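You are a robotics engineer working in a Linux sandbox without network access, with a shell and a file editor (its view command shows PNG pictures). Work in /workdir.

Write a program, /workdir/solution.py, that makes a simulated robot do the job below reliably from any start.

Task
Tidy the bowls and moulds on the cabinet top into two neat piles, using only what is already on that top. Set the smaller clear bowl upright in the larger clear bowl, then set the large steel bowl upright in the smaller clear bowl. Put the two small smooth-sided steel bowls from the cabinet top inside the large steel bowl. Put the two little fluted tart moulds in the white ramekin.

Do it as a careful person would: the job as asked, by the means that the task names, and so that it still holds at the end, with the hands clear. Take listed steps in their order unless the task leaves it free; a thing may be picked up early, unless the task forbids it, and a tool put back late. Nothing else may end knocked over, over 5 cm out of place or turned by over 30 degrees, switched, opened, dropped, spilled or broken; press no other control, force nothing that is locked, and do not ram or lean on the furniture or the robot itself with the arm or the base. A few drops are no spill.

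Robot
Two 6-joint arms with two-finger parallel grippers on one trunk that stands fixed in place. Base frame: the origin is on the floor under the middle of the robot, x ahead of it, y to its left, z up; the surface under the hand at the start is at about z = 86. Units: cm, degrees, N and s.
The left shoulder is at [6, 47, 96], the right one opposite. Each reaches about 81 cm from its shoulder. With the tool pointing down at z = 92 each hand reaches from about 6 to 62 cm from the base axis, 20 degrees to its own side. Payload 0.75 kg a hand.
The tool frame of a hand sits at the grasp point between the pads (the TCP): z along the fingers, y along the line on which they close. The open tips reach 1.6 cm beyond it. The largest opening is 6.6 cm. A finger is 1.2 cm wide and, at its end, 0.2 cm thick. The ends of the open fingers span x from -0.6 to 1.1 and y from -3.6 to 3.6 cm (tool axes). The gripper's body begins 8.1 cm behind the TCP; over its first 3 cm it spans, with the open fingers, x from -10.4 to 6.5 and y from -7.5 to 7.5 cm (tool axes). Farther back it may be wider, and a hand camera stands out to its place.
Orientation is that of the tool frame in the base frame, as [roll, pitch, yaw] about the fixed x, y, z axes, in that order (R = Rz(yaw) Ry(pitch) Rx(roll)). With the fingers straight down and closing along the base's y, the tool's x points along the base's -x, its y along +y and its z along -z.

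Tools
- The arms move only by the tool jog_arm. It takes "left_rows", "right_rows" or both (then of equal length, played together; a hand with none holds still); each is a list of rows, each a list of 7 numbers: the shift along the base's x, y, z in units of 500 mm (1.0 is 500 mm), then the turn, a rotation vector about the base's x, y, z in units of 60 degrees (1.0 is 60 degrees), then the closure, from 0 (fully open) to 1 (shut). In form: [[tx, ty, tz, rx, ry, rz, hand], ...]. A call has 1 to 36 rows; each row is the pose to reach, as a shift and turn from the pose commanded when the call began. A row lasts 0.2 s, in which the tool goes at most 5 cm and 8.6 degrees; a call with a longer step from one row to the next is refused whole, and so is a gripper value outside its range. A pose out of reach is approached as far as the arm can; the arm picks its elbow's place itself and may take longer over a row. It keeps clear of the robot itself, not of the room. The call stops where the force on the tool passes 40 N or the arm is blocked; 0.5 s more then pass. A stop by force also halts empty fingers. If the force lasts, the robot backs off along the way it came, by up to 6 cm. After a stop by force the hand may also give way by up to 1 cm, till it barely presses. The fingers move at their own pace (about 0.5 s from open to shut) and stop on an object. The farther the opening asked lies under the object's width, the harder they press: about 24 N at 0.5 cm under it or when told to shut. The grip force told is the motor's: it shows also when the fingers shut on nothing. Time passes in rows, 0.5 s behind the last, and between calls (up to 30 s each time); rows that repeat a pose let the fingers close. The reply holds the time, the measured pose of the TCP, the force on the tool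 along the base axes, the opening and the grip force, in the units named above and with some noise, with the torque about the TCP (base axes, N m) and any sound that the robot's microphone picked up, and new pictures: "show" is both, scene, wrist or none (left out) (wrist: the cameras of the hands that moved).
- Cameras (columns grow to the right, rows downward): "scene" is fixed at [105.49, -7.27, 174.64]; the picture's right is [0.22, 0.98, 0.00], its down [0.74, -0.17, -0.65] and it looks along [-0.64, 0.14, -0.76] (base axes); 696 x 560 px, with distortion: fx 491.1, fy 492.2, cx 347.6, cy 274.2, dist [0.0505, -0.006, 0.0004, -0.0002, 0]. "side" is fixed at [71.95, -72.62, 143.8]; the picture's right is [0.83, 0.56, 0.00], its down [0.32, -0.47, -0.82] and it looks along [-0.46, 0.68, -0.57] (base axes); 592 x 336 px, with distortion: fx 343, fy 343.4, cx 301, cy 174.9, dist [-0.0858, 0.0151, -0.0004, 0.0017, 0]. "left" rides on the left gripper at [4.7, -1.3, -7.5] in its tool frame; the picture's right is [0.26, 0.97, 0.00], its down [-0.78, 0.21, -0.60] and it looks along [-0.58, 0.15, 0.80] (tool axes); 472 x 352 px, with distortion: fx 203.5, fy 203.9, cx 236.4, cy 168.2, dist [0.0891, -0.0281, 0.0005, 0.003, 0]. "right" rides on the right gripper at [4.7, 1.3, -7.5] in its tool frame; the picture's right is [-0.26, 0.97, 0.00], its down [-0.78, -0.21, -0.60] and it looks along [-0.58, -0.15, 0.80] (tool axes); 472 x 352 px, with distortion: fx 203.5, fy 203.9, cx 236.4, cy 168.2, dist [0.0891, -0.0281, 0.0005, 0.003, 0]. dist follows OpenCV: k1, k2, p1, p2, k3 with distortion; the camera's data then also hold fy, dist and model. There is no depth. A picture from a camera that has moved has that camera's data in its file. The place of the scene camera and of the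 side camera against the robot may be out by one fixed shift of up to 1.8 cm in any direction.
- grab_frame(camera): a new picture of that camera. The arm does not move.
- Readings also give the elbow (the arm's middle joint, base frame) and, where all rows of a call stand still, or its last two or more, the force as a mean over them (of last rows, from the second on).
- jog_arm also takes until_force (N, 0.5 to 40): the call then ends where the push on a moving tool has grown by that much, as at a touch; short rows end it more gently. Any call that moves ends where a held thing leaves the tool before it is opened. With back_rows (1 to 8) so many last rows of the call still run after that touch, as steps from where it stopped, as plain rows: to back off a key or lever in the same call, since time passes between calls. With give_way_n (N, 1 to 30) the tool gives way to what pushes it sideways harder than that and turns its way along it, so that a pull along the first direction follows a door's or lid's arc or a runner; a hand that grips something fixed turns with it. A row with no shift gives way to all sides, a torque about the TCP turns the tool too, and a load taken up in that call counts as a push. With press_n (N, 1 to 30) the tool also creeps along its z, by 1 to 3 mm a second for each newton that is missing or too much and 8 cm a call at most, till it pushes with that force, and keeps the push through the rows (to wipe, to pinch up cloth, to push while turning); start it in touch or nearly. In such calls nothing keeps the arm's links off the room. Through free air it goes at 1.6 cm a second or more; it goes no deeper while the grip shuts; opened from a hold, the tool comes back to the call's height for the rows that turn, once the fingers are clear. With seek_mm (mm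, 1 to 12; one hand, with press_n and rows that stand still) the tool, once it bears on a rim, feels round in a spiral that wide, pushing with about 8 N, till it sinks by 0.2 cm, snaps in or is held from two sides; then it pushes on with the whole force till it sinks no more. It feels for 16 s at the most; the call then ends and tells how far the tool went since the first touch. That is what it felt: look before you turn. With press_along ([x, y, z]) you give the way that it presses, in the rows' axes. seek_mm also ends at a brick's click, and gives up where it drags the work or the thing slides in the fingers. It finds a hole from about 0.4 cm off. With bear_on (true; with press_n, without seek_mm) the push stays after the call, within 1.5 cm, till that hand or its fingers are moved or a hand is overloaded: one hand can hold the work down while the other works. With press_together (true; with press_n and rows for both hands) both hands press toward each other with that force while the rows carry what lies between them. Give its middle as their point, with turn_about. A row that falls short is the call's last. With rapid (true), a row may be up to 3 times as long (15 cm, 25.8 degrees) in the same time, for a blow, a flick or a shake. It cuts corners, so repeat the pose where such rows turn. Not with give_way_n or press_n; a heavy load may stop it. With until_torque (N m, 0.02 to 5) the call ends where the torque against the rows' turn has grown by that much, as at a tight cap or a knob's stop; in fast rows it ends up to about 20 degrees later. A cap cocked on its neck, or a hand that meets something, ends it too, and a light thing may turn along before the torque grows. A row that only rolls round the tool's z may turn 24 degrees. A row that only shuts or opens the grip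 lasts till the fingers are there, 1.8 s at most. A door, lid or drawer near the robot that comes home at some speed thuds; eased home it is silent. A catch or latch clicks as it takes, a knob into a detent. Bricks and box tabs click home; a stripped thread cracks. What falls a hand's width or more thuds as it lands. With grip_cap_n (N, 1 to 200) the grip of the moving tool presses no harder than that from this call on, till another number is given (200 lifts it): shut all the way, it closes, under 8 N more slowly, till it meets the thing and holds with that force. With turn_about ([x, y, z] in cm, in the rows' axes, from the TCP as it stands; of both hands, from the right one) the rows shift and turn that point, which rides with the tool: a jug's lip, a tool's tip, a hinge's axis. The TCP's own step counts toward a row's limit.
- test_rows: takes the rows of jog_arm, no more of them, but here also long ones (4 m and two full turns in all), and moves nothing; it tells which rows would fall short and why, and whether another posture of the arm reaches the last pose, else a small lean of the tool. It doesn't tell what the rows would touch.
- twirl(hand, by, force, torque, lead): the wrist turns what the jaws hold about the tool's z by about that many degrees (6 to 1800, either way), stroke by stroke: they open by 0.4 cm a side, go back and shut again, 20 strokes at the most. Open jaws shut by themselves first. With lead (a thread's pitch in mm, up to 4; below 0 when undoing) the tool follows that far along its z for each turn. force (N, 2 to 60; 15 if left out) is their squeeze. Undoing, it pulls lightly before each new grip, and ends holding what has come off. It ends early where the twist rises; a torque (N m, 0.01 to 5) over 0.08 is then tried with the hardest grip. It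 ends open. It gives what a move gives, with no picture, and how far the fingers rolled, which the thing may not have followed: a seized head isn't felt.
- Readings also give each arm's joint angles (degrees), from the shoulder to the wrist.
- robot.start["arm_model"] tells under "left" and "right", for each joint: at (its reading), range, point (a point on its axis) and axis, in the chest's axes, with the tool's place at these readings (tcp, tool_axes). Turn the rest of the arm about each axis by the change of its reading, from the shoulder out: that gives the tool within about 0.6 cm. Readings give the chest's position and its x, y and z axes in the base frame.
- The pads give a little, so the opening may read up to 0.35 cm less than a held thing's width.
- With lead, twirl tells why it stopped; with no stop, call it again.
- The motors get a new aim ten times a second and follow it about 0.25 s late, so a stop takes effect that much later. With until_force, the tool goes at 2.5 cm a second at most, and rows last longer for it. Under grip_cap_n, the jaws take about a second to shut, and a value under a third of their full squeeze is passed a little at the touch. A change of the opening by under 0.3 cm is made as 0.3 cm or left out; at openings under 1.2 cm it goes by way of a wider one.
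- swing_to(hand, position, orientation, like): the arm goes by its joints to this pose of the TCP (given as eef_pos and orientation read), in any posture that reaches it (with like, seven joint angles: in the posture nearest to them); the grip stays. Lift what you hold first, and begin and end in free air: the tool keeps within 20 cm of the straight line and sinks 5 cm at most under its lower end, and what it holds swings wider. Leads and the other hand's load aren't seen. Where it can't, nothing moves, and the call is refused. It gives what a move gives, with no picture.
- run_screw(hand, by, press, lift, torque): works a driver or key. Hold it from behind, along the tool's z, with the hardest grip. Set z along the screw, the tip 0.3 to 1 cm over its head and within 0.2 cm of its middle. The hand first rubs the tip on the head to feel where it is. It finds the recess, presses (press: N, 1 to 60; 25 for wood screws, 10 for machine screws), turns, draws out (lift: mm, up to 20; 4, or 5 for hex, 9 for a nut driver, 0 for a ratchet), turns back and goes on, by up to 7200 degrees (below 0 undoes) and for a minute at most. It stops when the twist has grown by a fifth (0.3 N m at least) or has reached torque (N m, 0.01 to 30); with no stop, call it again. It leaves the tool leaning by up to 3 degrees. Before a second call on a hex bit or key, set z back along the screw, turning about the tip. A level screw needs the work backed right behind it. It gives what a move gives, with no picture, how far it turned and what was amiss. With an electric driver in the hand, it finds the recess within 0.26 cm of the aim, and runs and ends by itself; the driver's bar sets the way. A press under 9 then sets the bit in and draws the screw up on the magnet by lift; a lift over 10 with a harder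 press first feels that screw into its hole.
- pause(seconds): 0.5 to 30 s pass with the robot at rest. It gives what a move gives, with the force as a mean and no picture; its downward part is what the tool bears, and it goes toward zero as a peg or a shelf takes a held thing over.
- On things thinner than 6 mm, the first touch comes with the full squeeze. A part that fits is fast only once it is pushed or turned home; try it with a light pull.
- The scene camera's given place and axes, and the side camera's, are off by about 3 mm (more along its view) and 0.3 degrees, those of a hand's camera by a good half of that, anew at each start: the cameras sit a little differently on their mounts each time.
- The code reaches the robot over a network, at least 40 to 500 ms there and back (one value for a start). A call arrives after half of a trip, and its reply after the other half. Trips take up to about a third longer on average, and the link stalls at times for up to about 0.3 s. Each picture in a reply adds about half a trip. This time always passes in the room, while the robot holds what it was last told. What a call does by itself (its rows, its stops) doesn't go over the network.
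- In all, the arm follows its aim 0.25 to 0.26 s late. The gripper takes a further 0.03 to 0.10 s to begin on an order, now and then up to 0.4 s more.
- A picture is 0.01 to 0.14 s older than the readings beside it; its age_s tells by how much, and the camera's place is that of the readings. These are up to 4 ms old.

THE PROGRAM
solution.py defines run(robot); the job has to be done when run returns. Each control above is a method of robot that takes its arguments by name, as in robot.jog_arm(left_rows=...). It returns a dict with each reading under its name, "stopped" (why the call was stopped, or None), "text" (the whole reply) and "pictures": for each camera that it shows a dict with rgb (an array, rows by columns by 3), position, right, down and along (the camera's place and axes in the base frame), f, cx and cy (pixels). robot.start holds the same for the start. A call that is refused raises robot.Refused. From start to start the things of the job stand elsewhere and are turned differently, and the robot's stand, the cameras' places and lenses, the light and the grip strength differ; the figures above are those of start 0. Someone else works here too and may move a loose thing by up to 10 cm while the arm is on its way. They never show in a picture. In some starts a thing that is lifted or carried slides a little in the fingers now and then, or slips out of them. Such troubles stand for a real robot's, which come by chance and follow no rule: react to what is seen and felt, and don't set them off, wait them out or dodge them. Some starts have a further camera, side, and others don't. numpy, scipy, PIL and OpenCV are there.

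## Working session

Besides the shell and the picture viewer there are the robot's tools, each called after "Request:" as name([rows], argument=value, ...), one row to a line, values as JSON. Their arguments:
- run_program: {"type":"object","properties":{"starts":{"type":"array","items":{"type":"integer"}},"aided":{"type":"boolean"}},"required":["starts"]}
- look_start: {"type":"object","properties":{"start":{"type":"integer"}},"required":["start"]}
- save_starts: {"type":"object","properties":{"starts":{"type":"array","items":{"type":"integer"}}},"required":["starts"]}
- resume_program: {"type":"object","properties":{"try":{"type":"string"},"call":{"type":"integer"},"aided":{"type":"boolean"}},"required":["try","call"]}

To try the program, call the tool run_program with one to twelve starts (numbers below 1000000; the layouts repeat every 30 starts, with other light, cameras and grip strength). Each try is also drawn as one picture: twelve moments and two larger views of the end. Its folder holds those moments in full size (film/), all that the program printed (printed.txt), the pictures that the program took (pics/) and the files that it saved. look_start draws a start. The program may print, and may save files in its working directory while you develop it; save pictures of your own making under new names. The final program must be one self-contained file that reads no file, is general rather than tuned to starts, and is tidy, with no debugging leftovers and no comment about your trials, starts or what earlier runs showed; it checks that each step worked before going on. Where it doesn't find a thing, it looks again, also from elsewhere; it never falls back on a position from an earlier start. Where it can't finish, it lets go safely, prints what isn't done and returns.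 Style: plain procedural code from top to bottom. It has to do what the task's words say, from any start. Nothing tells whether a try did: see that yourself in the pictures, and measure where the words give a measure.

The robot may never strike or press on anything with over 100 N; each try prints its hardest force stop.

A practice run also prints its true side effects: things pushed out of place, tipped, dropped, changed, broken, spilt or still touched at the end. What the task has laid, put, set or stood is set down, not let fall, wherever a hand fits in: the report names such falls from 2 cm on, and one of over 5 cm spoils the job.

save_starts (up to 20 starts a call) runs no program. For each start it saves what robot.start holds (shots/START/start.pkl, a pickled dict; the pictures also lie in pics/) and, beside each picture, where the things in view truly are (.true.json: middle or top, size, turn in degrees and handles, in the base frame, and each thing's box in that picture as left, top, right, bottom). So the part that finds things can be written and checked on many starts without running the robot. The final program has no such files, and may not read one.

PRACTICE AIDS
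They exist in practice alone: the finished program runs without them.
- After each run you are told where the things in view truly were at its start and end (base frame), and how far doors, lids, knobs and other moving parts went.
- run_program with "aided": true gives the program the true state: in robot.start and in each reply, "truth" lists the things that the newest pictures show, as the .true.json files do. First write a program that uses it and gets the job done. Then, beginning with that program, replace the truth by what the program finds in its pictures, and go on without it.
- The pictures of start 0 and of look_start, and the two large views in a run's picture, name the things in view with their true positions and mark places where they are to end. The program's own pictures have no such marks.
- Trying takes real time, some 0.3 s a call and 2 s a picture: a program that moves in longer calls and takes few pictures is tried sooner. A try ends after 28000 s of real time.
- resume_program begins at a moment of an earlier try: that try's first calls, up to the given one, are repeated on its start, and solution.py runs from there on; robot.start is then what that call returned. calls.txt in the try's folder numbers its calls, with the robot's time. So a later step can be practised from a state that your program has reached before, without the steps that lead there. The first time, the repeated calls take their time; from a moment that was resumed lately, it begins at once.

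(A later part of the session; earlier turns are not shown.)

Request:
run_program(starts=[120,121,122,123,124,125,126,127,128,129,130,131], aided=false)

```text
start 120: the program ran to its end; ended at 254 s after 192 calls; force stops 0; side effects: none; picture: runs/013_start120/film.png
truly, at the start (base frame, cm): clear bowl middle [54.0, 13.0, 89.4], turned 90.0 degrees; glass bowl top [53.0, -7.0, 86.4], turned 90.0 degrees; issue bowl middle [52.9, -29.1, 89.0], turned 111.0 degrees; glass bowl top [54.0, 13.0, 86.4], turned 90.0 degrees; small steel bowl middle [38.5, 11.9, 87.7], turned -70.0 degrees; store bowl top [52.9, -29.1, 86.4], turned 111.0 degrees; small steel bowl middle [38.5, 26.1, 87.7], turned -171.0 degrees; tart mould middle [33.5, -7.1, 87.4], turned 136.0 degrees; ramekin top [34.1, -20.4, 86.4], turned 107.0 degrees; tart mould middle [34.5, -37.7, 87.4], turned 106.0 degrees; ramekin middle [34.0, -20.2, 88.5], turned 107.0 degrees; clear bowl middle [53.0, -7.0, 90.0], turned 90.0 degrees; baking cabinet drawer five middle [44.9, -9.0, 71.1], slid to 0.0 (shut 0.0, open 36.8)
truly, at the end (base frame, cm): clear bowl middle [52.4, -7.3, 89.8], turned 55.0 degrees; issue bowl middle [52.5, -7.4, 89.8], turned 138.0 degrees; glass bowl top [52.4, -7.3, 86.8], turned 55.0 degrees; small steel bowl middle [52.4, -7.6, 88.9], turned -109.0 degrees; store bowl top [52.5, -7.4, 87.2], turned 138.0 degrees; small steel bowl middle [52.3, -7.2, 92.0], turned 162.0 degrees; tart mould middle [34.7, -19.9, 87.8], turned 69.0 degrees; ramekin top [34.5, -19.8, 86.4], turned 106.0 degrees; tart mould middle [34.7, -19.9, 89.3], turned 123.0 degrees; ramekin middle [34.5, -19.6, 88.5], turned 106.0 degrees; tea towel middle [57.1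, -59.9, 86.1], its own corners [[74.8, -80.7, 86.1], [71.7, -38.5, 86.1], [40.1, -39.8, 86.1], [43.2, -82.0, 86.2]], 100% lying open; baking cabinet drawer nine middle [44.9, -51.0, 71.1], slid to 0.0 (shut 0.0, open 36.8)
truly, parts that move: baking cabinet drawer five slides from 0 (shut) to 368 (open) mm: 0 at the start, 0 to 0 on the way, 0 at the end; baking cabinet drawer nine slides from 0 (shut) to 368 (open) mm: 0 at the start, 0 to 0 on the way, 0 at the end; baking cabinet drawer one slides from 0 (shut) to 368 (open) mm: 0 at the start, 0 to 0 on the way, 0 at the end; baking cabinet drawer two slides from 0 (shut) to 368 (open) mm: 0 at the start, 0 to 0 on the way, 0 at the end; baking cabinet drawer six slides from 0 (shut) to 368 (open) mm: 0 at the start, 0 to 0 on the way, 0 at the end

start 121: the program ran to its end; ended at 338 s after 210 calls; force stops 1, the hardest at 40 N; side effects: none; picture: runs/013_start121/film.png
truly, at the start (base frame, cm): clear bowl middle [69.3, 17.8, 89.4], turned 172.0 degrees; glass bowl top [58.5, -4.6, 86.4], turned 6.0 degrees; issue bowl middle [66.3, -29.3, 89.0], turned -1.0 degrees; glass bowl top [69.3, 17.8, 86.4], turned 172.0 degrees; small steel bowl middle [41.0, 3.2, 87.7], turned 90.0 degrees; store bowl top [66.3, -29.3, 86.4], turned -1.0 degrees; small steel bowl middle [51.3, 14.6, 87.7], turned -2.0 degrees; tart mould middle [42.0, -6.0, 87.4], turned -56.0 degrees; ramekin top [40.1, -18.4, 86.4], turned -148.0 degrees; tart mould middle [40.0, -42.8, 87.4], turned -39.0 degrees; ramekin middle [39.9, -18.5, 88.5], turned -148.0 degrees; clear bowl middle [58.5, -4.6, 90.0], turned 6.0 degrees
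truly, at the end (base frame, cm): clear bowl middle [58.4, -3.6, 89.8], turned 124.0 degrees; glass bowl top [58.6, -3.7, 86.4], turned 6.0 degrees; issue bowl middle [58.0, -3.6, 89.8], turned -9.0 degrees; glass bowl top [58.4, -3.6, 86.8], turned 124.0 degrees; small steel bowl middle [58.1, -3.5, 88.9], turned 18.0 degrees; store bowl top [58.0, -3.6, 87.2], turned -9.0 degrees; small steel bowl middle [58.1, -3.9, 92.1], turned -42.0 degrees; tart mould middle [39.8, -18.8, 87.8], turned -54.0 degrees; ramekin top [39.7, -18.7, 86.4], turned -149.0 degrees; tart mould middle [39.8, -18.8, 89.3], turned -9.0 degrees; ramekin middle [39.5, -18.8, 88.5], turned -149.0 degrees
truly, parts that move: baking cabinet drawer one slides from 0 (shut) to 368 (open) mm: 0 at the start, 0 to 0 on the way, 0 at the end; baking cabinet drawer five slides from 0 (shut) to 368 (open) mm: 0 at the start, 0 to 0 on the way, 0 at the end; baking cabinet drawer six slides from 0 (shut) to 368 (open) mm: 0 at the start, 0 to 0 on the way, 0 at the end; baking cabinet drawer nine slides from 0 (shut) to 368 (open) mm: 0 at the start, 0 to 0 on the way, 0 at the end

start 122: the program ran to its end; ended at 271 s after 230 calls; force stops 0; side effects: none; picture: runs/013_start122/film.png
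truly, at the start (base frame, cm): clear bowl middle [62.3, 38.2, 89.4], turned 25.0 degrees; glass bowl top [64.9, 10.3, 86.4], turned 155.0 degrees; issue bowl middle [59.2, -14.6, 89.0], turned -1.0 degrees; glass bowl top [62.3, 38.2, 86.4], turned 25.0 degrees; small steel bowl middle [32.4, 22.0, 87.7], turned -75.0 degrees; store bowl top [59.2, -14.6, 86.4], turned -1.0 degrees; small steel bowl middle [37.2, 37.2, 87.7], turned 116.0 degrees; tart mould middle [43.6, 8.3, 87.4], turned -74.0 degrees; ramekin top [38.3, -7.4, 86.4], turned 66.0 degrees; tart mould middle [45.4, -19.2, 87.4], turned -170.0 degrees; ramekin middle [38.4, -7.2, 88.5], turned 66.0 degrees
truly, at the end (base frame, cm): clear bowl middle [64.6, 10.5, 89.8], turned 9.0 degrees; glass bowl top [65.0, 10.5, 86.4], turned 154.0 degrees; issue bowl middle [64.6, 10.8, 89.8], turned 49.0 degrees; glass bowl top [64.6, 10.5, 86.8], turned 9.0 degrees; small steel bowl middle [64.6, 10.7, 88.9], turned -115.0 degrees; store bowl top [64.6, 10.8, 87.2], turned 49.0 degrees; small steel bowl middle [64.7, 10.9, 92.1], turned 108.0 degrees; tart mould middle [38.6, -7.8, 89.7], turned -103.0 degrees; ramekin top [38.6, -7.6, 86.4], turned 63.0 degrees; tart mould middle [38.6, -7.6, 87.8], turned -169.0 degrees; tea towel middle [57.1, -44.9, 86.1], its own corners [[74.8, -65.7, 86.1], [71.7, -23.4, 86.1], [40.1, -24.7, 86.1], [43.2, -67.0, 86.2]], 100% lying open
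truly, parts that move: baking cabinet drawer one slides from 0 (shut) to 368 (open) mm: 0 at the start, 0 to 0 on the way, 0 at the end; baking cabinet drawer five slides from 0 (shut) to 368 (open) mm: 0 at the start, 0 to 0 on the way, 0 at the end; baking cabinet drawer nine slides from 0 (shut) to 368 (open) mm: 0 at the start, 0 to 0 on the way, 0 at the end

start 123: the program ran to its end; ended at 300 s after 188 calls; force stops 0; side effects: none; picture: runs/013_start123/film.png
truly, at the start (base frame, cm): clear bowl middle [56.4, 24.5, 89.4], turned -45.0 degrees; glass bowl top [54.7, -4.6, 86.4], turned -98.0 degrees; issue bowl middle [57.9, -25.1, 89.0], turned -89.0 degrees; glass bowl top [56.4, 24.5, 86.4], turned -45.0 degrees; small steel bowl middle [34.1, 14.3, 87.7], turned 145.0 degrees; store bowl top [57.9, -25.1, 86.4], turned -89.0 degrees; small steel bowl middle [37.4, 28.8, 87.7], turned -118.0 degrees; tart mould middle [36.4, -0.7, 87.4], turned 73.0 degrees; ramekin top [32.8, -12.3, 86.4], turned -82.0 degrees; tart mould middle [34.5, -33.1, 87.4], turned 145.0 degrees; ramekin middle [32.8, -12.5, 88.5], turned -82.0 degrees; clear bowl middle [54.7, -4.6, 90.0], turned -98.0 degrees; baking cabinet drawer five middle [44.9, -4.0, 71.1], slid to 0.0 (shut 0.0, open 36.8)
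truly, at the end (base frame, cm): clear bowl middle [53.8, -5.3, 89.8], turned -44.0 degrees; glass bowl top [54.0, -5.1, 86.4], turned -97.0 degrees; issue bowl middle [53.7, -5.6, 89.8], turned -33.0 degrees; glass bowl top [53.8, -5.3, 86.8], turned -44.0 degrees; small steel bowl middle [53.6, -5.5, 88.9], turned 136.0 degrees; store bowl top [53.7, -5.6, 87.2], turned -33.0 degrees; small steel bowl middle [53.6, -5.6, 92.0], turned -151.0 degrees; tart mould middle [33.3, -12.0, 87.8], turned -91.0 degrees; ramekin top [33.1, -11.9, 86.4], turned -81.0 degrees; tart mould middle [33.3, -12.0, 89.3], turned 148.0 degrees; tea towel middle [57.1, -54.9, 86.1], its own corners [[74.8, -75.7, 86.1], [71.7, -33.5, 86.1], [40.1, -34.8, 86.1], [43.2, -77.0, 86.2]], 100% lying open; ramekin middle [33.2, -12.1, 88.5], turned -81.0 degrees; baking cabinet drawer nine middle [44.9, -46.0, 71.1], slid to 0.0 (shut 0.0, open 36.8)
truly, parts that move: baking cabinet drawer five slides from 0 (shut) to 368 (open) mm: 0 at the start, 0 to 0 on the way, 0 at the end; baking cabinet drawer nine slides from 0 (shut) to 368 (open) mm: 0 at the start, 0 to 0 on the way, 0 at the end; baking cabinet drawer one slides from 0 (shut) to 368 (open) mm: 0 at the start, 0 to 0 on the way, 0 at the end; baking cabinet drawer six slides from 0 (shut) to 368 (open) mm: 0 at the start, 0 to 0 on the way, 0 at the end; baking cabinet drawer ten slides from 0 (shut) to 368 (open) mm: 0 at the start, 0 to 0 on the way, 0 at the end

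start 124: the program ran to its end; ended at 384 s after 272 calls; force stops 0; side effects: none; picture: runs/013_start124/film.png
truly, at the start (base frame, cm): clear bowl middle [65.0, 23.6, 89.4], turned -117.0 degrees; glass bowl top [66.4, -7.0, 86.4], turned 91.0 degrees; issue bowl middle [67.2, -27.9, 89.0], turned -124.0 degrees; glass bowl top [65.0, 23.6, 86.4], turned -117.0 degrees; small steel bowl middle [40.6, 5.3, 87.7], turned -66.0 degrees; store bowl top [67.2, -27.9, 86.4], turned -124.0 degrees; small steel bowl middle [44.4, 26.6, 87.7], turned -103.0 degrees; tart mould middle [46.6, -7.2, 87.4], turned -45.0 degrees; ramekin top [38.4, -18.2, 86.4], turned -24.0 degrees; tart mould middle [45.5, -30.9, 87.4], turned 20.0 degrees; ramekin middle [38.6, -18.3, 88.5], turned -24.0 degrees
truly, at the end (base frame, cm): clear bowl middle [66.1, -8.4, 89.8], turned -104.0 degrees; glass bowl top [66.0, -8.3, 86.4], turned 94.0 degrees; issue bowl middle [66.0, -8.9, 89.8], turned -137.0 degrees; glass bowl top [66.1, -8.4, 86.8], turned -104.0 degrees; small steel bowl middle [66.1, -8.9, 88.9], turned -36.0 degrees; store bowl top [66.0, -8.9, 87.2], turned -137.0 degrees; small steel bowl middle [66.1, -9.0, 92.0], turned -109.0 degrees; tart mould middle [37.9, -18.3, 87.8], turned -51.0 degrees; ramekin top [38.1, -18.4, 86.4], turned -24.0 degrees; tart mould middle [37.9, -18.3, 89.3], turned -174.0 degrees; ramekin middle [38.3, -18.5, 88.5], turned -24.0 degrees
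truly, parts that move: baking cabinet drawer one slides from 0 (shut) to 368 (open) mm: 0 at the start, 0 to 0 on the way, 0 at the end; baking cabinet drawer five slides from 0 (shut) to 368 (open) mm: 0 at the start, 0 to 0 on the way, 0 at the end; baking cabinet drawer six slides from 0 (shut) to 368 (open) mm: 0 at the start, 0 to 0 on the way, 0 at the end; baking cabinet drawer nine slides from 0 (shut) to 368 (open) mm: 0 at the start, 0 to 0 on the way, 0 at the end

start 125: the program ran to its end; ended at 312 s after 198 calls; force stops 2, the hardest at 40 N; side effects: none; picture: runs/013_start125/film.png
truly, at the start (base frame, cm): clear bowl middle [64.5, 16.9, 89.4], turned -168.0 degrees; glass bowl top [59.9, -4.9, 86.4], turned 91.0 degrees; issue bowl middle [62.5, -26.1, 89.0], turned 176.0 degrees; glass bowl top [64.5, 16.9, 86.4], turned -168.0 degrees; small steel bowl middle [32.7, 3.1, 87.7], turned 6.0 degrees; store bowl top [62.5, -26.1, 86.4], turned 176.0 degrees; small steel bowl middle [38.4, 14.9, 87.7], turned 104.0 degrees; tart mould middle [32.7, -9.3, 87.4], turned -106.0 degrees; ramekin top [49.0, -24.5, 86.4], turned 74.0 degrees; tart mould middle [37.7, -34.1, 87.4], turned 111.0 degrees; ramekin middle [49.1, -24.3, 88.5], turned 74.0 degrees; clear bowl middle [59.9, -4.9, 90.0], turned 91.0 degrees
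truly, at the end (base frame, cm): clear bowl middle [59.3, -3.8, 89.8], turned 138.0 degrees; glass bowl top [59.6, -4.1, 86.4], turned 91.0 degrees; issue bowl middle [59.4, -4.1, 89.8], turned -103.0 degrees; glass bowl top [59.3, -3.8, 86.8], turned 138.0 degrees; small steel bowl middle [59.5, -4.0, 88.9], turned 51.0 degrees; store bowl top [59.4, -4.1, 87.2], turned -103.0 degrees; small steel bowl middle [59.4, -4.0, 92.1], turned 74.0 degrees; tart mould middle [48.7, -24.8, 89.3], turned -131.0 degrees; ramekin top [48.8, -24.6, 86.4], turned 73.0 degrees; tart mould middle [48.6, -24.8, 87.8], turned 106.0 degrees; ramekin middle [48.8, -24.4, 88.5], turned 73.0 degrees; tea towel middle [57.1, -59.9, 86.1], its own corners [[74.8, -80.7, 86.1], [71.7, -38.5, 86.1], [40.1, -39.8, 86.1], [43.2, -82.0, 86.2]], 100% lying open; baking cabinet drawer nine middle [44.9, -51.0, 71.1], slid to 0.0 (shut 0.0, open 36.8)
truly, parts that move: baking cabinet drawer nine slides from 0 (shut) to 368 (open) mm: 0 at the start, 0 to 0 on the way, 0 at the end; baking cabinet drawer one slides from 0 (shut) to 368 (open) mm: 0 at the start, 0 to 0 on the way, 0 at the end; baking cabinet drawer five slides from 0 (shut) to 368 (open) mm: 0 at the start, 0 to 0 on the way, 0 at the end; baking cabinet drawer six slides from 0 (shut) to 368 (open) mm: 0 at the start, 0 to 0 on the way, 0 at the end

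start 126: the program ran to its end; ended at 304 s after 197 calls; force stops 0; side effects: none; picture: runs/013_start126/film.png
truly, at the start (base frame, cm): clear bowl middle [53.5, 30.6, 89.4], turned -14.0 degrees; glass bowl top [53.0, 3.0, 86.4], turned 90.0 degrees; issue bowl middle [58.2, -18.4, 89.0], turned -85.0 degrees; glass bowl top [53.5, 30.6, 86.4], turned -14.0 degrees; small steel bowl middle [34.4, 13.7, 87.7], turned -117.0 degrees; store bowl top [58.2, -18.4, 86.4], turned -85.0 degrees; small steel bowl middle [36.0, 38.0, 87.7], turned -39.0 degrees; tart mould middle [32.2, -0.3, 87.4], turned 81.0 degrees; ramekin top [36.3, -11.0, 86.4], turned -79.0 degrees; tart mould middle [44.0, -24.3, 87.4], turned 25.0 degrees; ramekin middle [36.3, -11.2, 88.5], turned -79.0 degrees; clear bowl middle [53.0, 3.0, 90.0], turned 90.0 degrees; baking cabinet drawer five middle [44.9, 1.0, 71.1], slid to 0.0 (shut 0.0, open 36.8)
truly, at the end (base frame, cm): clear bowl middle [53.0, 2.2, 89.8], turned -58.0 degrees; glass bowl top [53.2, 2.5, 86.4], turned 84.0 degrees; issue bowl middle [53.1, 2.1, 89.8], turned -54.0 degrees; glass bowl top [53.0, 2.2, 86.8], turned -58.0 degrees; small steel bowl middle [53.2, 2.0, 88.9], turned -67.0 degrees; store bowl top [53.1, 2.1, 87.2], turned -54.0 degrees; small steel bowl middle [53.4, 2.2, 92.1], turned -80.0 degrees; tart mould middle [35.1, -11.7, 87.8], turned 55.0 degrees; ramekin top [35.2, -11.6, 86.4], turned -75.0 degrees; tart mould middle [35.1, -11.9, 89.7], turned 35.0 degrees; tea towel middle [57.1, -49.9, 86.1], its own corners [[74.8, -70.7, 86.1], [71.7, -28.5, 86.1], [40.1, -29.8, 86.1], [43.2, -72.0, 86.2]], 100% lying open; ramekin middle [35.2, -11.8, 88.5], turned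 -75.0 degrees; baking cabinet drawer nine middle [44.9, -41.0, 71.1], slid to 0.0 (shut 0.0, open 36.8)
truly, parts that move: baking cabinet drawer five slides from 0 (shut) to 368 (open) mm: 0 at the start, 0 to 0 on the way, 0 at the end; baking cabinet drawer one slides from 0 (shut) to 368 (open) mm: 0 at the start, 0 to 0 on the way, 0 at the end; baking cabinet drawer nine slides from 0 (shut) to 368 (open) mm: 0 at the start, 0 to 0 on the way, 0 at the end; baking cabinet drawer six slides from 0 (shut) to 368 (open) mm: 0 at the start, 0 to 0 on the way, 0 at the end; baking cabinet drawer two slides from 0 (shut) to 368 (open) mm: 0 at the start, 0 to 0 on the way, 0 at the end

start 127: the program ran to its end; ended at 277 s after 173 calls; force stops 0; side effects: none; picture: runs/013_start127/film.png
truly, at the start (base frame, cm): clear bowl middle [59.5, 31.0, 89.4], turned -28.0 degrees; glass bowl top [53.0, -2.0, 86.4], turned 90.0 degrees; issue bowl middle [59.7, -22.3, 89.0], turned -143.0 degrees; glass bowl top [59.5, 31.0, 86.4], turned -28.0 degrees; small steel bowl middle [35.0, 10.3, 87.7], turned 117.0 degrees; store bowl top [59.7, -22.3, 86.4], turned -143.0 degrees; small steel bowl middle [40.4, 27.6, 87.7], turned 26.0 degrees; tart mould middle [33.6, -2.4, 87.4], turned -41.0 degrees; ramekin top [36.1, -23.1, 86.4], turned 154.0 degrees; tart mould middle [34.8, -36.1, 87.4], turned 173.0 degrees; ramekin middle [35.9, -23.0, 88.5], turned 154.0 degrees; clear bowl middle [53.0, -2.0, 90.0], turned 90.0 degrees; baking cabinet drawer five middle [44.9, -4.0, 71.1], slid to 0.0 (shut 0.0, open 36.8)
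truly, at the end (base frame, cm): clear bowl middle [53.1, -2.1, 89.8], turned -55.0 degrees; issue bowl middle [53.3, -2.1, 89.8], turned -131.0 degrees; glass bowl top [53.1, -2.1, 86.8], turned -55.0 degrees; small steel bowl middle [53.5, -2.0, 88.9], turned 42.0 degrees; store bowl top [53.3, -2.1, 87.2], turned -131.0 degrees; small steel bowl middle [53.5, -2.0, 92.0], turned -6.0 degrees; tart mould middle [36.1, -22.3, 87.8], turned 141.0 degrees; ramekin top [36.2, -22.3, 86.4], turned 150.0 degrees; tart mould middle [36.1, -22.3, 89.3], turned -156.0 degrees; ramekin middle [36.1, -22.2, 88.5], turned 150.0 degrees; tea towel middle [57.1, -54.9, 86.1], its own corners [[74.8, -75.7, 86.1], [71.7, -33.5, 86.1], [40.1, -34.8, 86.1], [43.2, -77.0, 86.2]], 100% lying open; baking cabinet drawer nine middle [44.9, -46.0, 71.1], slid to 0.0 (shut 0.0, open 36.8)
truly, parts that move: baking cabinet drawer five slides from 0 (shut) to 368 (open) mm: 0 at the start, 0 to 0 on the way, 0 at the end; baking cabinet drawer nine slides from 0 (shut) to 368 (open) mm: 0 at the start, 0 to 0 on the way, 0 at the end; baking cabinet drawer one slides from 0 (shut) to 368 (open) mm: 0 at the start, 0 to 0 on the way, 0 at the end

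start 128: the program ran to its end; ended at 311 s after 196 calls; force stops 0; side effects: none; picture: runs/013_start128/film.png
truly, at the start (base frame, cm): clear bowl middle [62.6, 28.9, 89.4], turned 142.0 degrees; glass bowl top [57.5, 4.6, 86.4], turned 180.0 degrees; issue bowl middle [66.0, -17.1, 89.0], turned -89.0 degrees; glass bowl top [62.6, 28.9, 86.4], turned 142.0 degrees; small steel bowl middle [32.9, 13.2, 87.7], turned 144.0 degrees; store bowl top [66.0, -17.1, 86.4], turned -89.0 degrees; small steel bowl middle [36.3, 28.5, 87.7], turned -39.0 degrees; tart mould middle [32.9, -0.3, 87.4], turned -166.0 degrees; ramekin top [46.7, -16.4, 86.4], turned 52.0 degrees; tart mould middle [34.6, -33.5, 87.4], turned -152.0 degrees; ramekin middle [46.8, -16.2, 88.5], turned 52.0 degrees; clear bowl middle [57.5, 4.6, 90.0], turned 180.0 degrees; baking cabinet drawer five middle [44.9, 1.0, 71.1], slid to 0.0 (shut 0.0, open 36.8)
truly, at the end (base frame, cm): clear bowl middle [57.4, 4.6, 89.8], turned 128.0 degrees; issue bowl middle [57.4, 4.6, 89.8], turned -96.0 degrees; small steel bowl middle [57.3, 4.6, 88.9], turned -164.0 degrees; small steel bowl middle [57.5, 4.6, 92.0], turned -36.0 degrees; tart mould middle [45.5, -17.6, 89.4], turned 173.0 degrees; ramekin top [45.6, -17.4, 86.4], turned 48.0 degrees; tart mould middle [45.6, -17.6, 87.8], turned -107.0 degrees; tea towel middle [57.1, -49.9, 86.1], its own corners [[74.8, -70.7, 86.1], [71.7, -28.4, 86.1], [40.1, -29.7, 86.1], [43.2, -72.0, 86.2]], 100% lying open; ramekin middle [45.8, -17.2, 88.5], turned 48.0 degrees
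truly, parts that move: baking cabinet drawer five slides from 0 (shut) to 368 (open) mm: 0 at the start, 0 to 0 on the way, 0 at the end; baking cabinet drawer one slides from 0 (shut) to 368 (open) mm: 0 at the start, 0 to 0 on the way, 0 at the end; baking cabinet drawer nine slides from 0 (shut) to 368 (open) mm: 0 at the start, 0 to 0 on the way, 0 at the end; baking cabinet drawer six slides from 0 (shut) to 368 (open) mm: 0 at the start, 0 to 0 on the way, 0 at the end; baking cabinet drawer ten slides from 0 (shut) to 368 (open) mm: 0 at the start, 0 to 0 on the way, 0 at the end

start 129: the program ran to its end; ended at 290 s after 191 calls; force stops 0; side effects: none; picture: runs/013_start129/film.png
truly, at the start (base frame, cm): clear bowl middle [64.5, 20.7, 89.4], turned 137.0 degrees; glass bowl top [53.0, -7.0, 86.4], turned 90.0 degrees; issue bowl middle [49.9, -27.8, 89.0], turned 4.0 degrees; glass bowl top [64.5, 20.7, 86.4], turned 137.0 degrees; small steel bowl middle [37.7, 3.4, 87.7], turned -178.0 degrees; store bowl top [49.9, -27.8, 86.4], turned 4.0 degrees; small steel bowl middle [44.7, 15.2, 87.7], turned -63.0 degrees; tart mould middle [32.4, -6.1, 87.4], turned -46.0 degrees; ramekin top [32.9, -21.4, 86.4], turned -160.0 degrees; tart mould middle [33.9, -35.7, 87.4], turned -44.0 degrees; ramekin middle [32.7, -21.5, 88.5], turned -160.0 degrees; clear bowl middle [53.0, -7.0, 90.0], turned 90.0 degrees; baking cabinet drawer five middle [44.9, -9.0, 71.1], slid to 0.0 (shut 0.0, open 36.8)
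truly, at the end (base frame, cm): clear bowl middle [53.2, -6.8, 89.8], turned 124.0 degrees; glass bowl top [53.1, -6.9, 86.4], turned 90.0 degrees; issue bowl middle [53.5, -6.6, 89.8], turned 17.0 degrees; glass bowl top [53.2, -6.8, 86.8], turned 124.0 degrees; small steel bowl middle [53.3, -6.5, 88.9], turned 151.0 degrees; store bowl top [53.5, -6.6, 87.2], turned 17.0 degrees; small steel bowl middle [53.7, -6.8, 92.1], turned -98.0 degrees; tart mould middle [32.8, -21.4, 89.3], turned 46.0 degrees; tart mould middle [32.8, -21.4, 87.8], turned 166.0 degrees; ramekin middle [32.5, -21.5, 88.5], turned -163.0 degrees; tea towel middle [57.1, -59.9, 86.1], its own corners [[74.8, -80.7, 86.1], [71.7, -38.5, 86.1], [40.1, -39.8, 86.1], [43.2, -82.0, 86.2]], 100% lying open; baking cabinet drawer nine middle [44.9, -51.0, 71.1], slid to 0.0 (shut 0.0, open 36.8)
truly, parts that move: baking cabinet drawer five slides from 0 (shut) to 368 (open) mm: 0 at the start, 0 to 0 on the way, 0 at the end; baking cabinet drawer nine slides from 0 (shut) to 368 (open) mm: 0 at the start, 0 to 0 on the way, 0 at the end; baking cabinet drawer one slides from 0 (shut) to 368 (open) mm: 0 at the start, 0 to 0 on the way, 0 at the end; baking cabinet drawer ten slides from 0 (shut) to 368 (open) mm: 0 at the start, 0 to 0 on the way, 0 at the end; baking cabinet drawer six slides from 0 (shut) to 368 (open) mm: 0 at the start, 0 to 0 on the way, 0 at the end

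start 130: the program ran to its end; ended at 231 s after 162 calls; force stops 0; side effects: none; picture: runs/013_start130/film.png
truly, at the start (base frame, cm): clear bowl middle [63.6, 26.3, 89.4], turned -20.0 degrees; glass bowl top [58.0, 3.0, 86.4], turned 90.0 degrees; issue bowl middle [64.5, -18.2, 89.0], turned -33.0 degrees; glass bowl top [63.6, 26.3, 86.4], turned -20.0 degrees; small steel bowl middle [37.9, 13.1, 87.7], turned 57.0 degrees; store bowl top [64.5, -18.2, 86.4], turned -33.0 degrees; small steel bowl middle [42.0, 35.7, 87.7], turned 101.0 degrees; tart mould middle [39.2, 2.1, 87.4], turned -82.0 degrees; ramekin top [41.0, -10.0, 86.4], turned 90.0 degrees; tart mould middle [46.1, -19.6, 87.4], turned -58.0 degrees; ramekin middle [41.0, -9.8, 88.5], turned 90.0 degrees; clear bowl middle [58.0, 3.0, 90.0], turned 90.0 degrees
truly, at the end (base frame, cm): clear bowl middle [57.7, 3.1, 89.8], turned -11.0 degrees; glass bowl top [57.7, 3.1, 86.4], turned 88.0 degrees; issue bowl middle [58.1, 3.1, 89.8], turned 34.0 degrees; glass bowl top [57.7, 3.1, 86.8], turned -11.0 degrees; small steel bowl middle [58.2, 3.2, 88.9], turned 15.0 degrees; store bowl top [58.1, 3.1, 87.2], turned 34.0 degrees; small steel bowl middle [58.0, 3.2, 92.0], turned 86.0 degrees; tart mould middle [40.2, -11.1, 89.3], turned -100.0 degrees; ramekin top [40.4, -11.0, 86.4], turned 91.0 degrees; tart mould middle [40.2, -11.1, 87.8], turned -48.0 degrees; tea towel middle [62.1, -49.9, 86.1], its own corners [[79.8, -70.7, 86.1], [76.7, -28.5, 86.1], [45.1, -29.8, 86.1], [48.2, -72.0, 86.2]], 100% lying open
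truly, parts that move: baking cabinet drawer five slides from 0 (shut) to 368 (open) mm: 0 at the start, 0 to 0 on the way, 0 at the end; baking cabinet drawer one slides from 0 (shut) to 368 (open) mm: 0 at the start, 0 to 0 on the way, 0 at the end; baking cabinet drawer six slides from 0 (shut) to 368 (open) mm: 0 at the start, 0 to 0 on the way, 0 at the end; baking cabinet drawer nine slides from 0 (shut) to 368 (open) mm: 0 at the start, 0 to 0 on the way, 0 at the end

start 131: the program ran to its end; ended at 292 s after 196 calls; force stops 0; side effects: none; picture: runs/013_start131/film.png
truly, at the start (base frame, cm): clear bowl middle [56.8, 27.0, 89.4], turned 111.0 degrees; glass bowl top [53.0, -2.0, 86.4], turned 90.0 degrees; issue bowl middle [58.8, -24.7, 89.0], turned 173.0 degrees; glass bowl top [56.8, 27.0, 86.4], turned 111.0 degrees; small steel bowl middle [33.5, 5.6, 87.7], turned -89.0 degrees; store bowl top [58.8, -24.7, 86.4], turned 173.0 degrees; small steel bowl middle [33.3, 18.7, 87.7], turned -70.0 degrees; tart mould middle [34.5, -4.4, 87.4], turned 172.0 degrees; ramekin top [33.4, -14.6, 86.4], turned 41.0 degrees; tart mould middle [32.4, -26.4, 87.4], turned 92.0 degrees; ramekin middle [33.6, -14.5, 88.5], turned 41.0 degrees; clear bowl middle [53.0, -2.0, 90.0], turned 90.0 degrees; baking cabinet drawer five middle [44.9, -4.0, 71.1], slid to 0.0 (shut 0.0, open 36.8)
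truly, at the end (base frame, cm): clear bowl middle [50.8, -2.3, 89.8], turned 101.0 degrees; glass bowl top [51.1, -2.0, 86.4], turned 92.0 degrees; issue bowl middle [50.4, -2.0, 89.8], turned -136.0 degrees; glass bowl top [50.8, -2.3, 86.8], turned 101.0 degrees; small steel bowl middle [50.3, -2.2, 88.9], turned -147.0 degrees; store bowl top [50.4, -2.0, 87.2], turned -136.0 degrees; small steel bowl middle [50.3, -1.9, 92.0], turned -102.0 degrees; tart mould middle [33.8, -13.1, 87.8], turned 90.0 degrees; ramekin top [33.9, -13.3, 86.4], turned 38.0 degrees; tart mould middle [33.8, -13.1, 89.3], turned 85.0 degrees; ramekin middle [34.1, -13.2, 88.5], turned 38.0 degrees; tea towel middle [57.1, -54.9, 86.1], its own corners [[74.8, -75.7, 86.1], [71.7, -33.5, 86.1], [40.1, -34.8, 86.1], [43.2, -77.0, 86.2]], 100% lying open; baking cabinet drawer nine middle [44.9, -46.0, 71.1], slid to 0.0 (shut 0.0, open 36.8)
truly, parts that move: baking cabinet drawer five slides from 0 (shut) to 368 (open) mm: 0 at the start, 0 to 0 on the way, 0 at the end; baking cabinet drawer nine slides from 0 (shut) to 368 (open) mm: 0 at the start, 0 to 0 on the way, 0 at the end; baking cabinet drawer one slides from 0 (shut) to 368 (open) mm: 0 at the start, 0 to 0 on the way, 0 at the end; baking cabinet drawer two slides from 0 (shut) to 368 (open) mm: 0 at the start, 0 to 0 on the way, 0 at the end; baking cabinet drawer six slides from 0 (shut) to 368 (open) mm: 0 at the start, 0 to 0 on the way, 0 at the end
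```

```bash
cd /workdir; for d in runs/013_*; do [ -s $d/printed.txt ] && echo "$d: $(cat $d/printed.txt)"; done; ls runs/013_start131 runs/013_start131/film | head -40; python3 -c "
from PIL import Image
import glob
print(Image.open('runs/013_start131/film.png').size)
for f in sorted(glob.glob('runs/013_start131/film/*'))[-3:]: print(f,Image.open(f).size)"; grep -n -i "stop\|left the tool" runs/013_*/calls.txt | cut -c1-220 | head
```

```text
runs/013_start131:
calls.txt
film
film.png
pics
printed.txt
solution.py

runs/013_start131/film:
00_0s.png
01_25s.png
02_49s.png
03_61s.png
04_91s.png
05_119s.png
06_151s.png
07_186s.png
08_228s.png
09_253s.png
10_272s.png
11_292s.png
(1280, 1000)
runs/013_start131/film/09_253s.png (640, 400)
runs/013_start131/film/10_272s.png (640, 400)
runs/013_start131/film/11_292s.png (640, 400)
```

View /workdir/runs/013_start131/film.png

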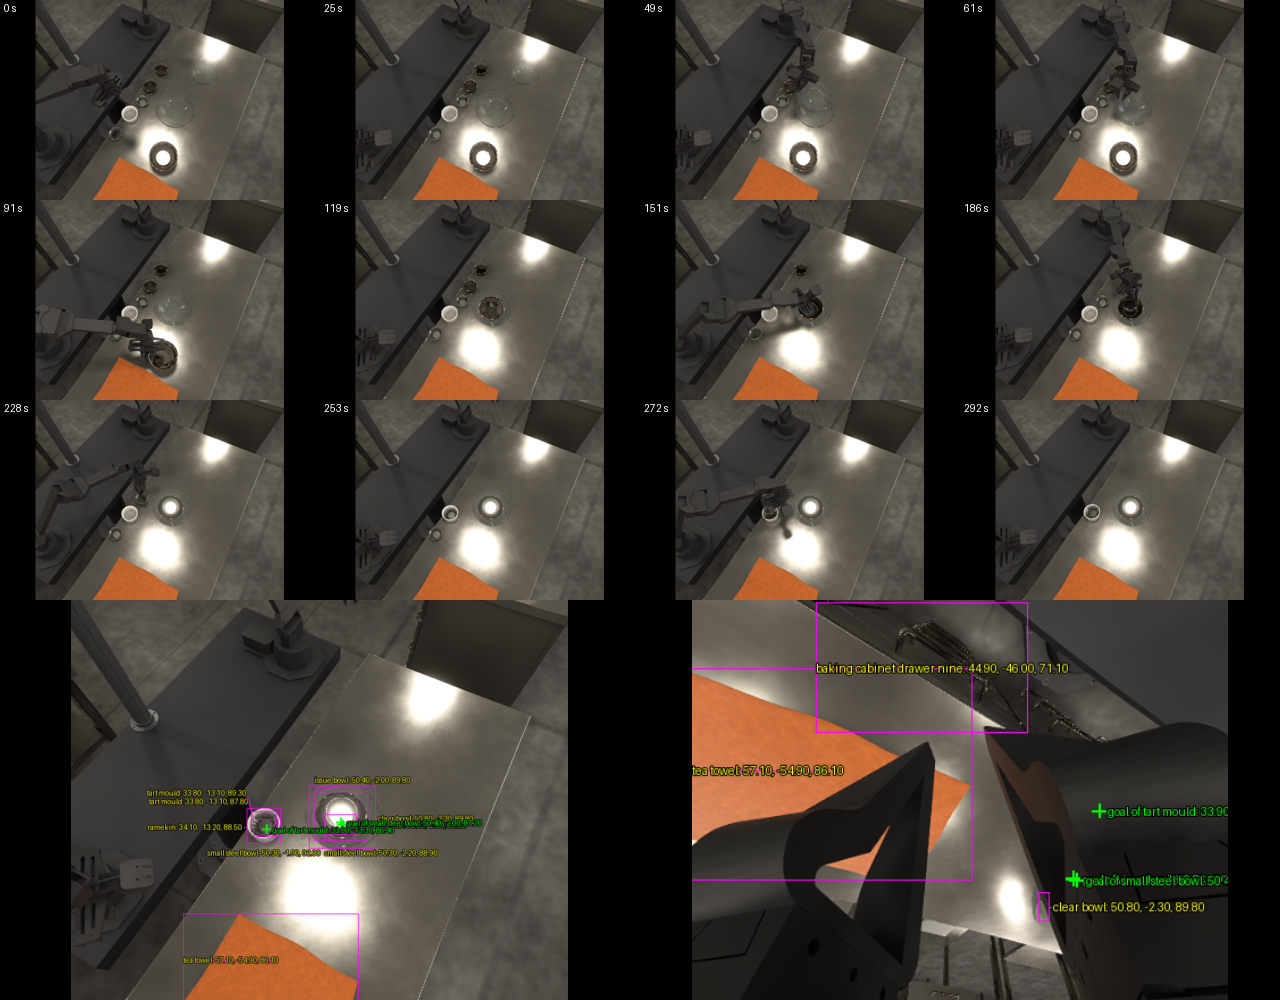

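```bash
cd /workdir && sed -n 28,50p runs/013_start131/calls.txt | cut -c1-170; ls runs/013_start131/pics | head -30 | tr '\n' ' '
```

```text
28 44.1 s grab_frame
29 44.6 s grab_frame
30 49.2 s jog_arm
31 49.5 s grab_frame
32 50.1 s grab_frame
33 50.5 s grab_frame
34 51.0 s grab_frame
35 51.4 s grab_frame
36 54.6 s jog_arm
37 57.0 s jog_arm
38 58.3 s jog_arm
39 60.5 s jog_arm
40 60.8 s grab_frame
41 61.2 s grab_frame
42 61.7 s grab_frame
43 63.4 s jog_arm
44 65.8 s jog_arm
45 66.1 s grab_frame
46 70.5 s jog_arm
47 70.8 s grab_frame
48 71.3 s grab_frame
49 75.9 s jog_arm
50 76.2 s grab_frame
000_left.json 000_left.png 000_right.json 000_right.png 000_scene.json 000_scene.png 000_side.json 000_side.png 004_scene.json 004_scene.png 005_scene.json 005_scene.png 006_side.json 006_side.png 007_scene.json 007_scene.png 008_side.json 008_side.png 010_left.json 010_left.png 014_right.json 014_right.png 018_left.json 018_left.png 019_scene.json 019_scene.png 020_side.json 020_side.png 022_left.json 022_left.png 
```

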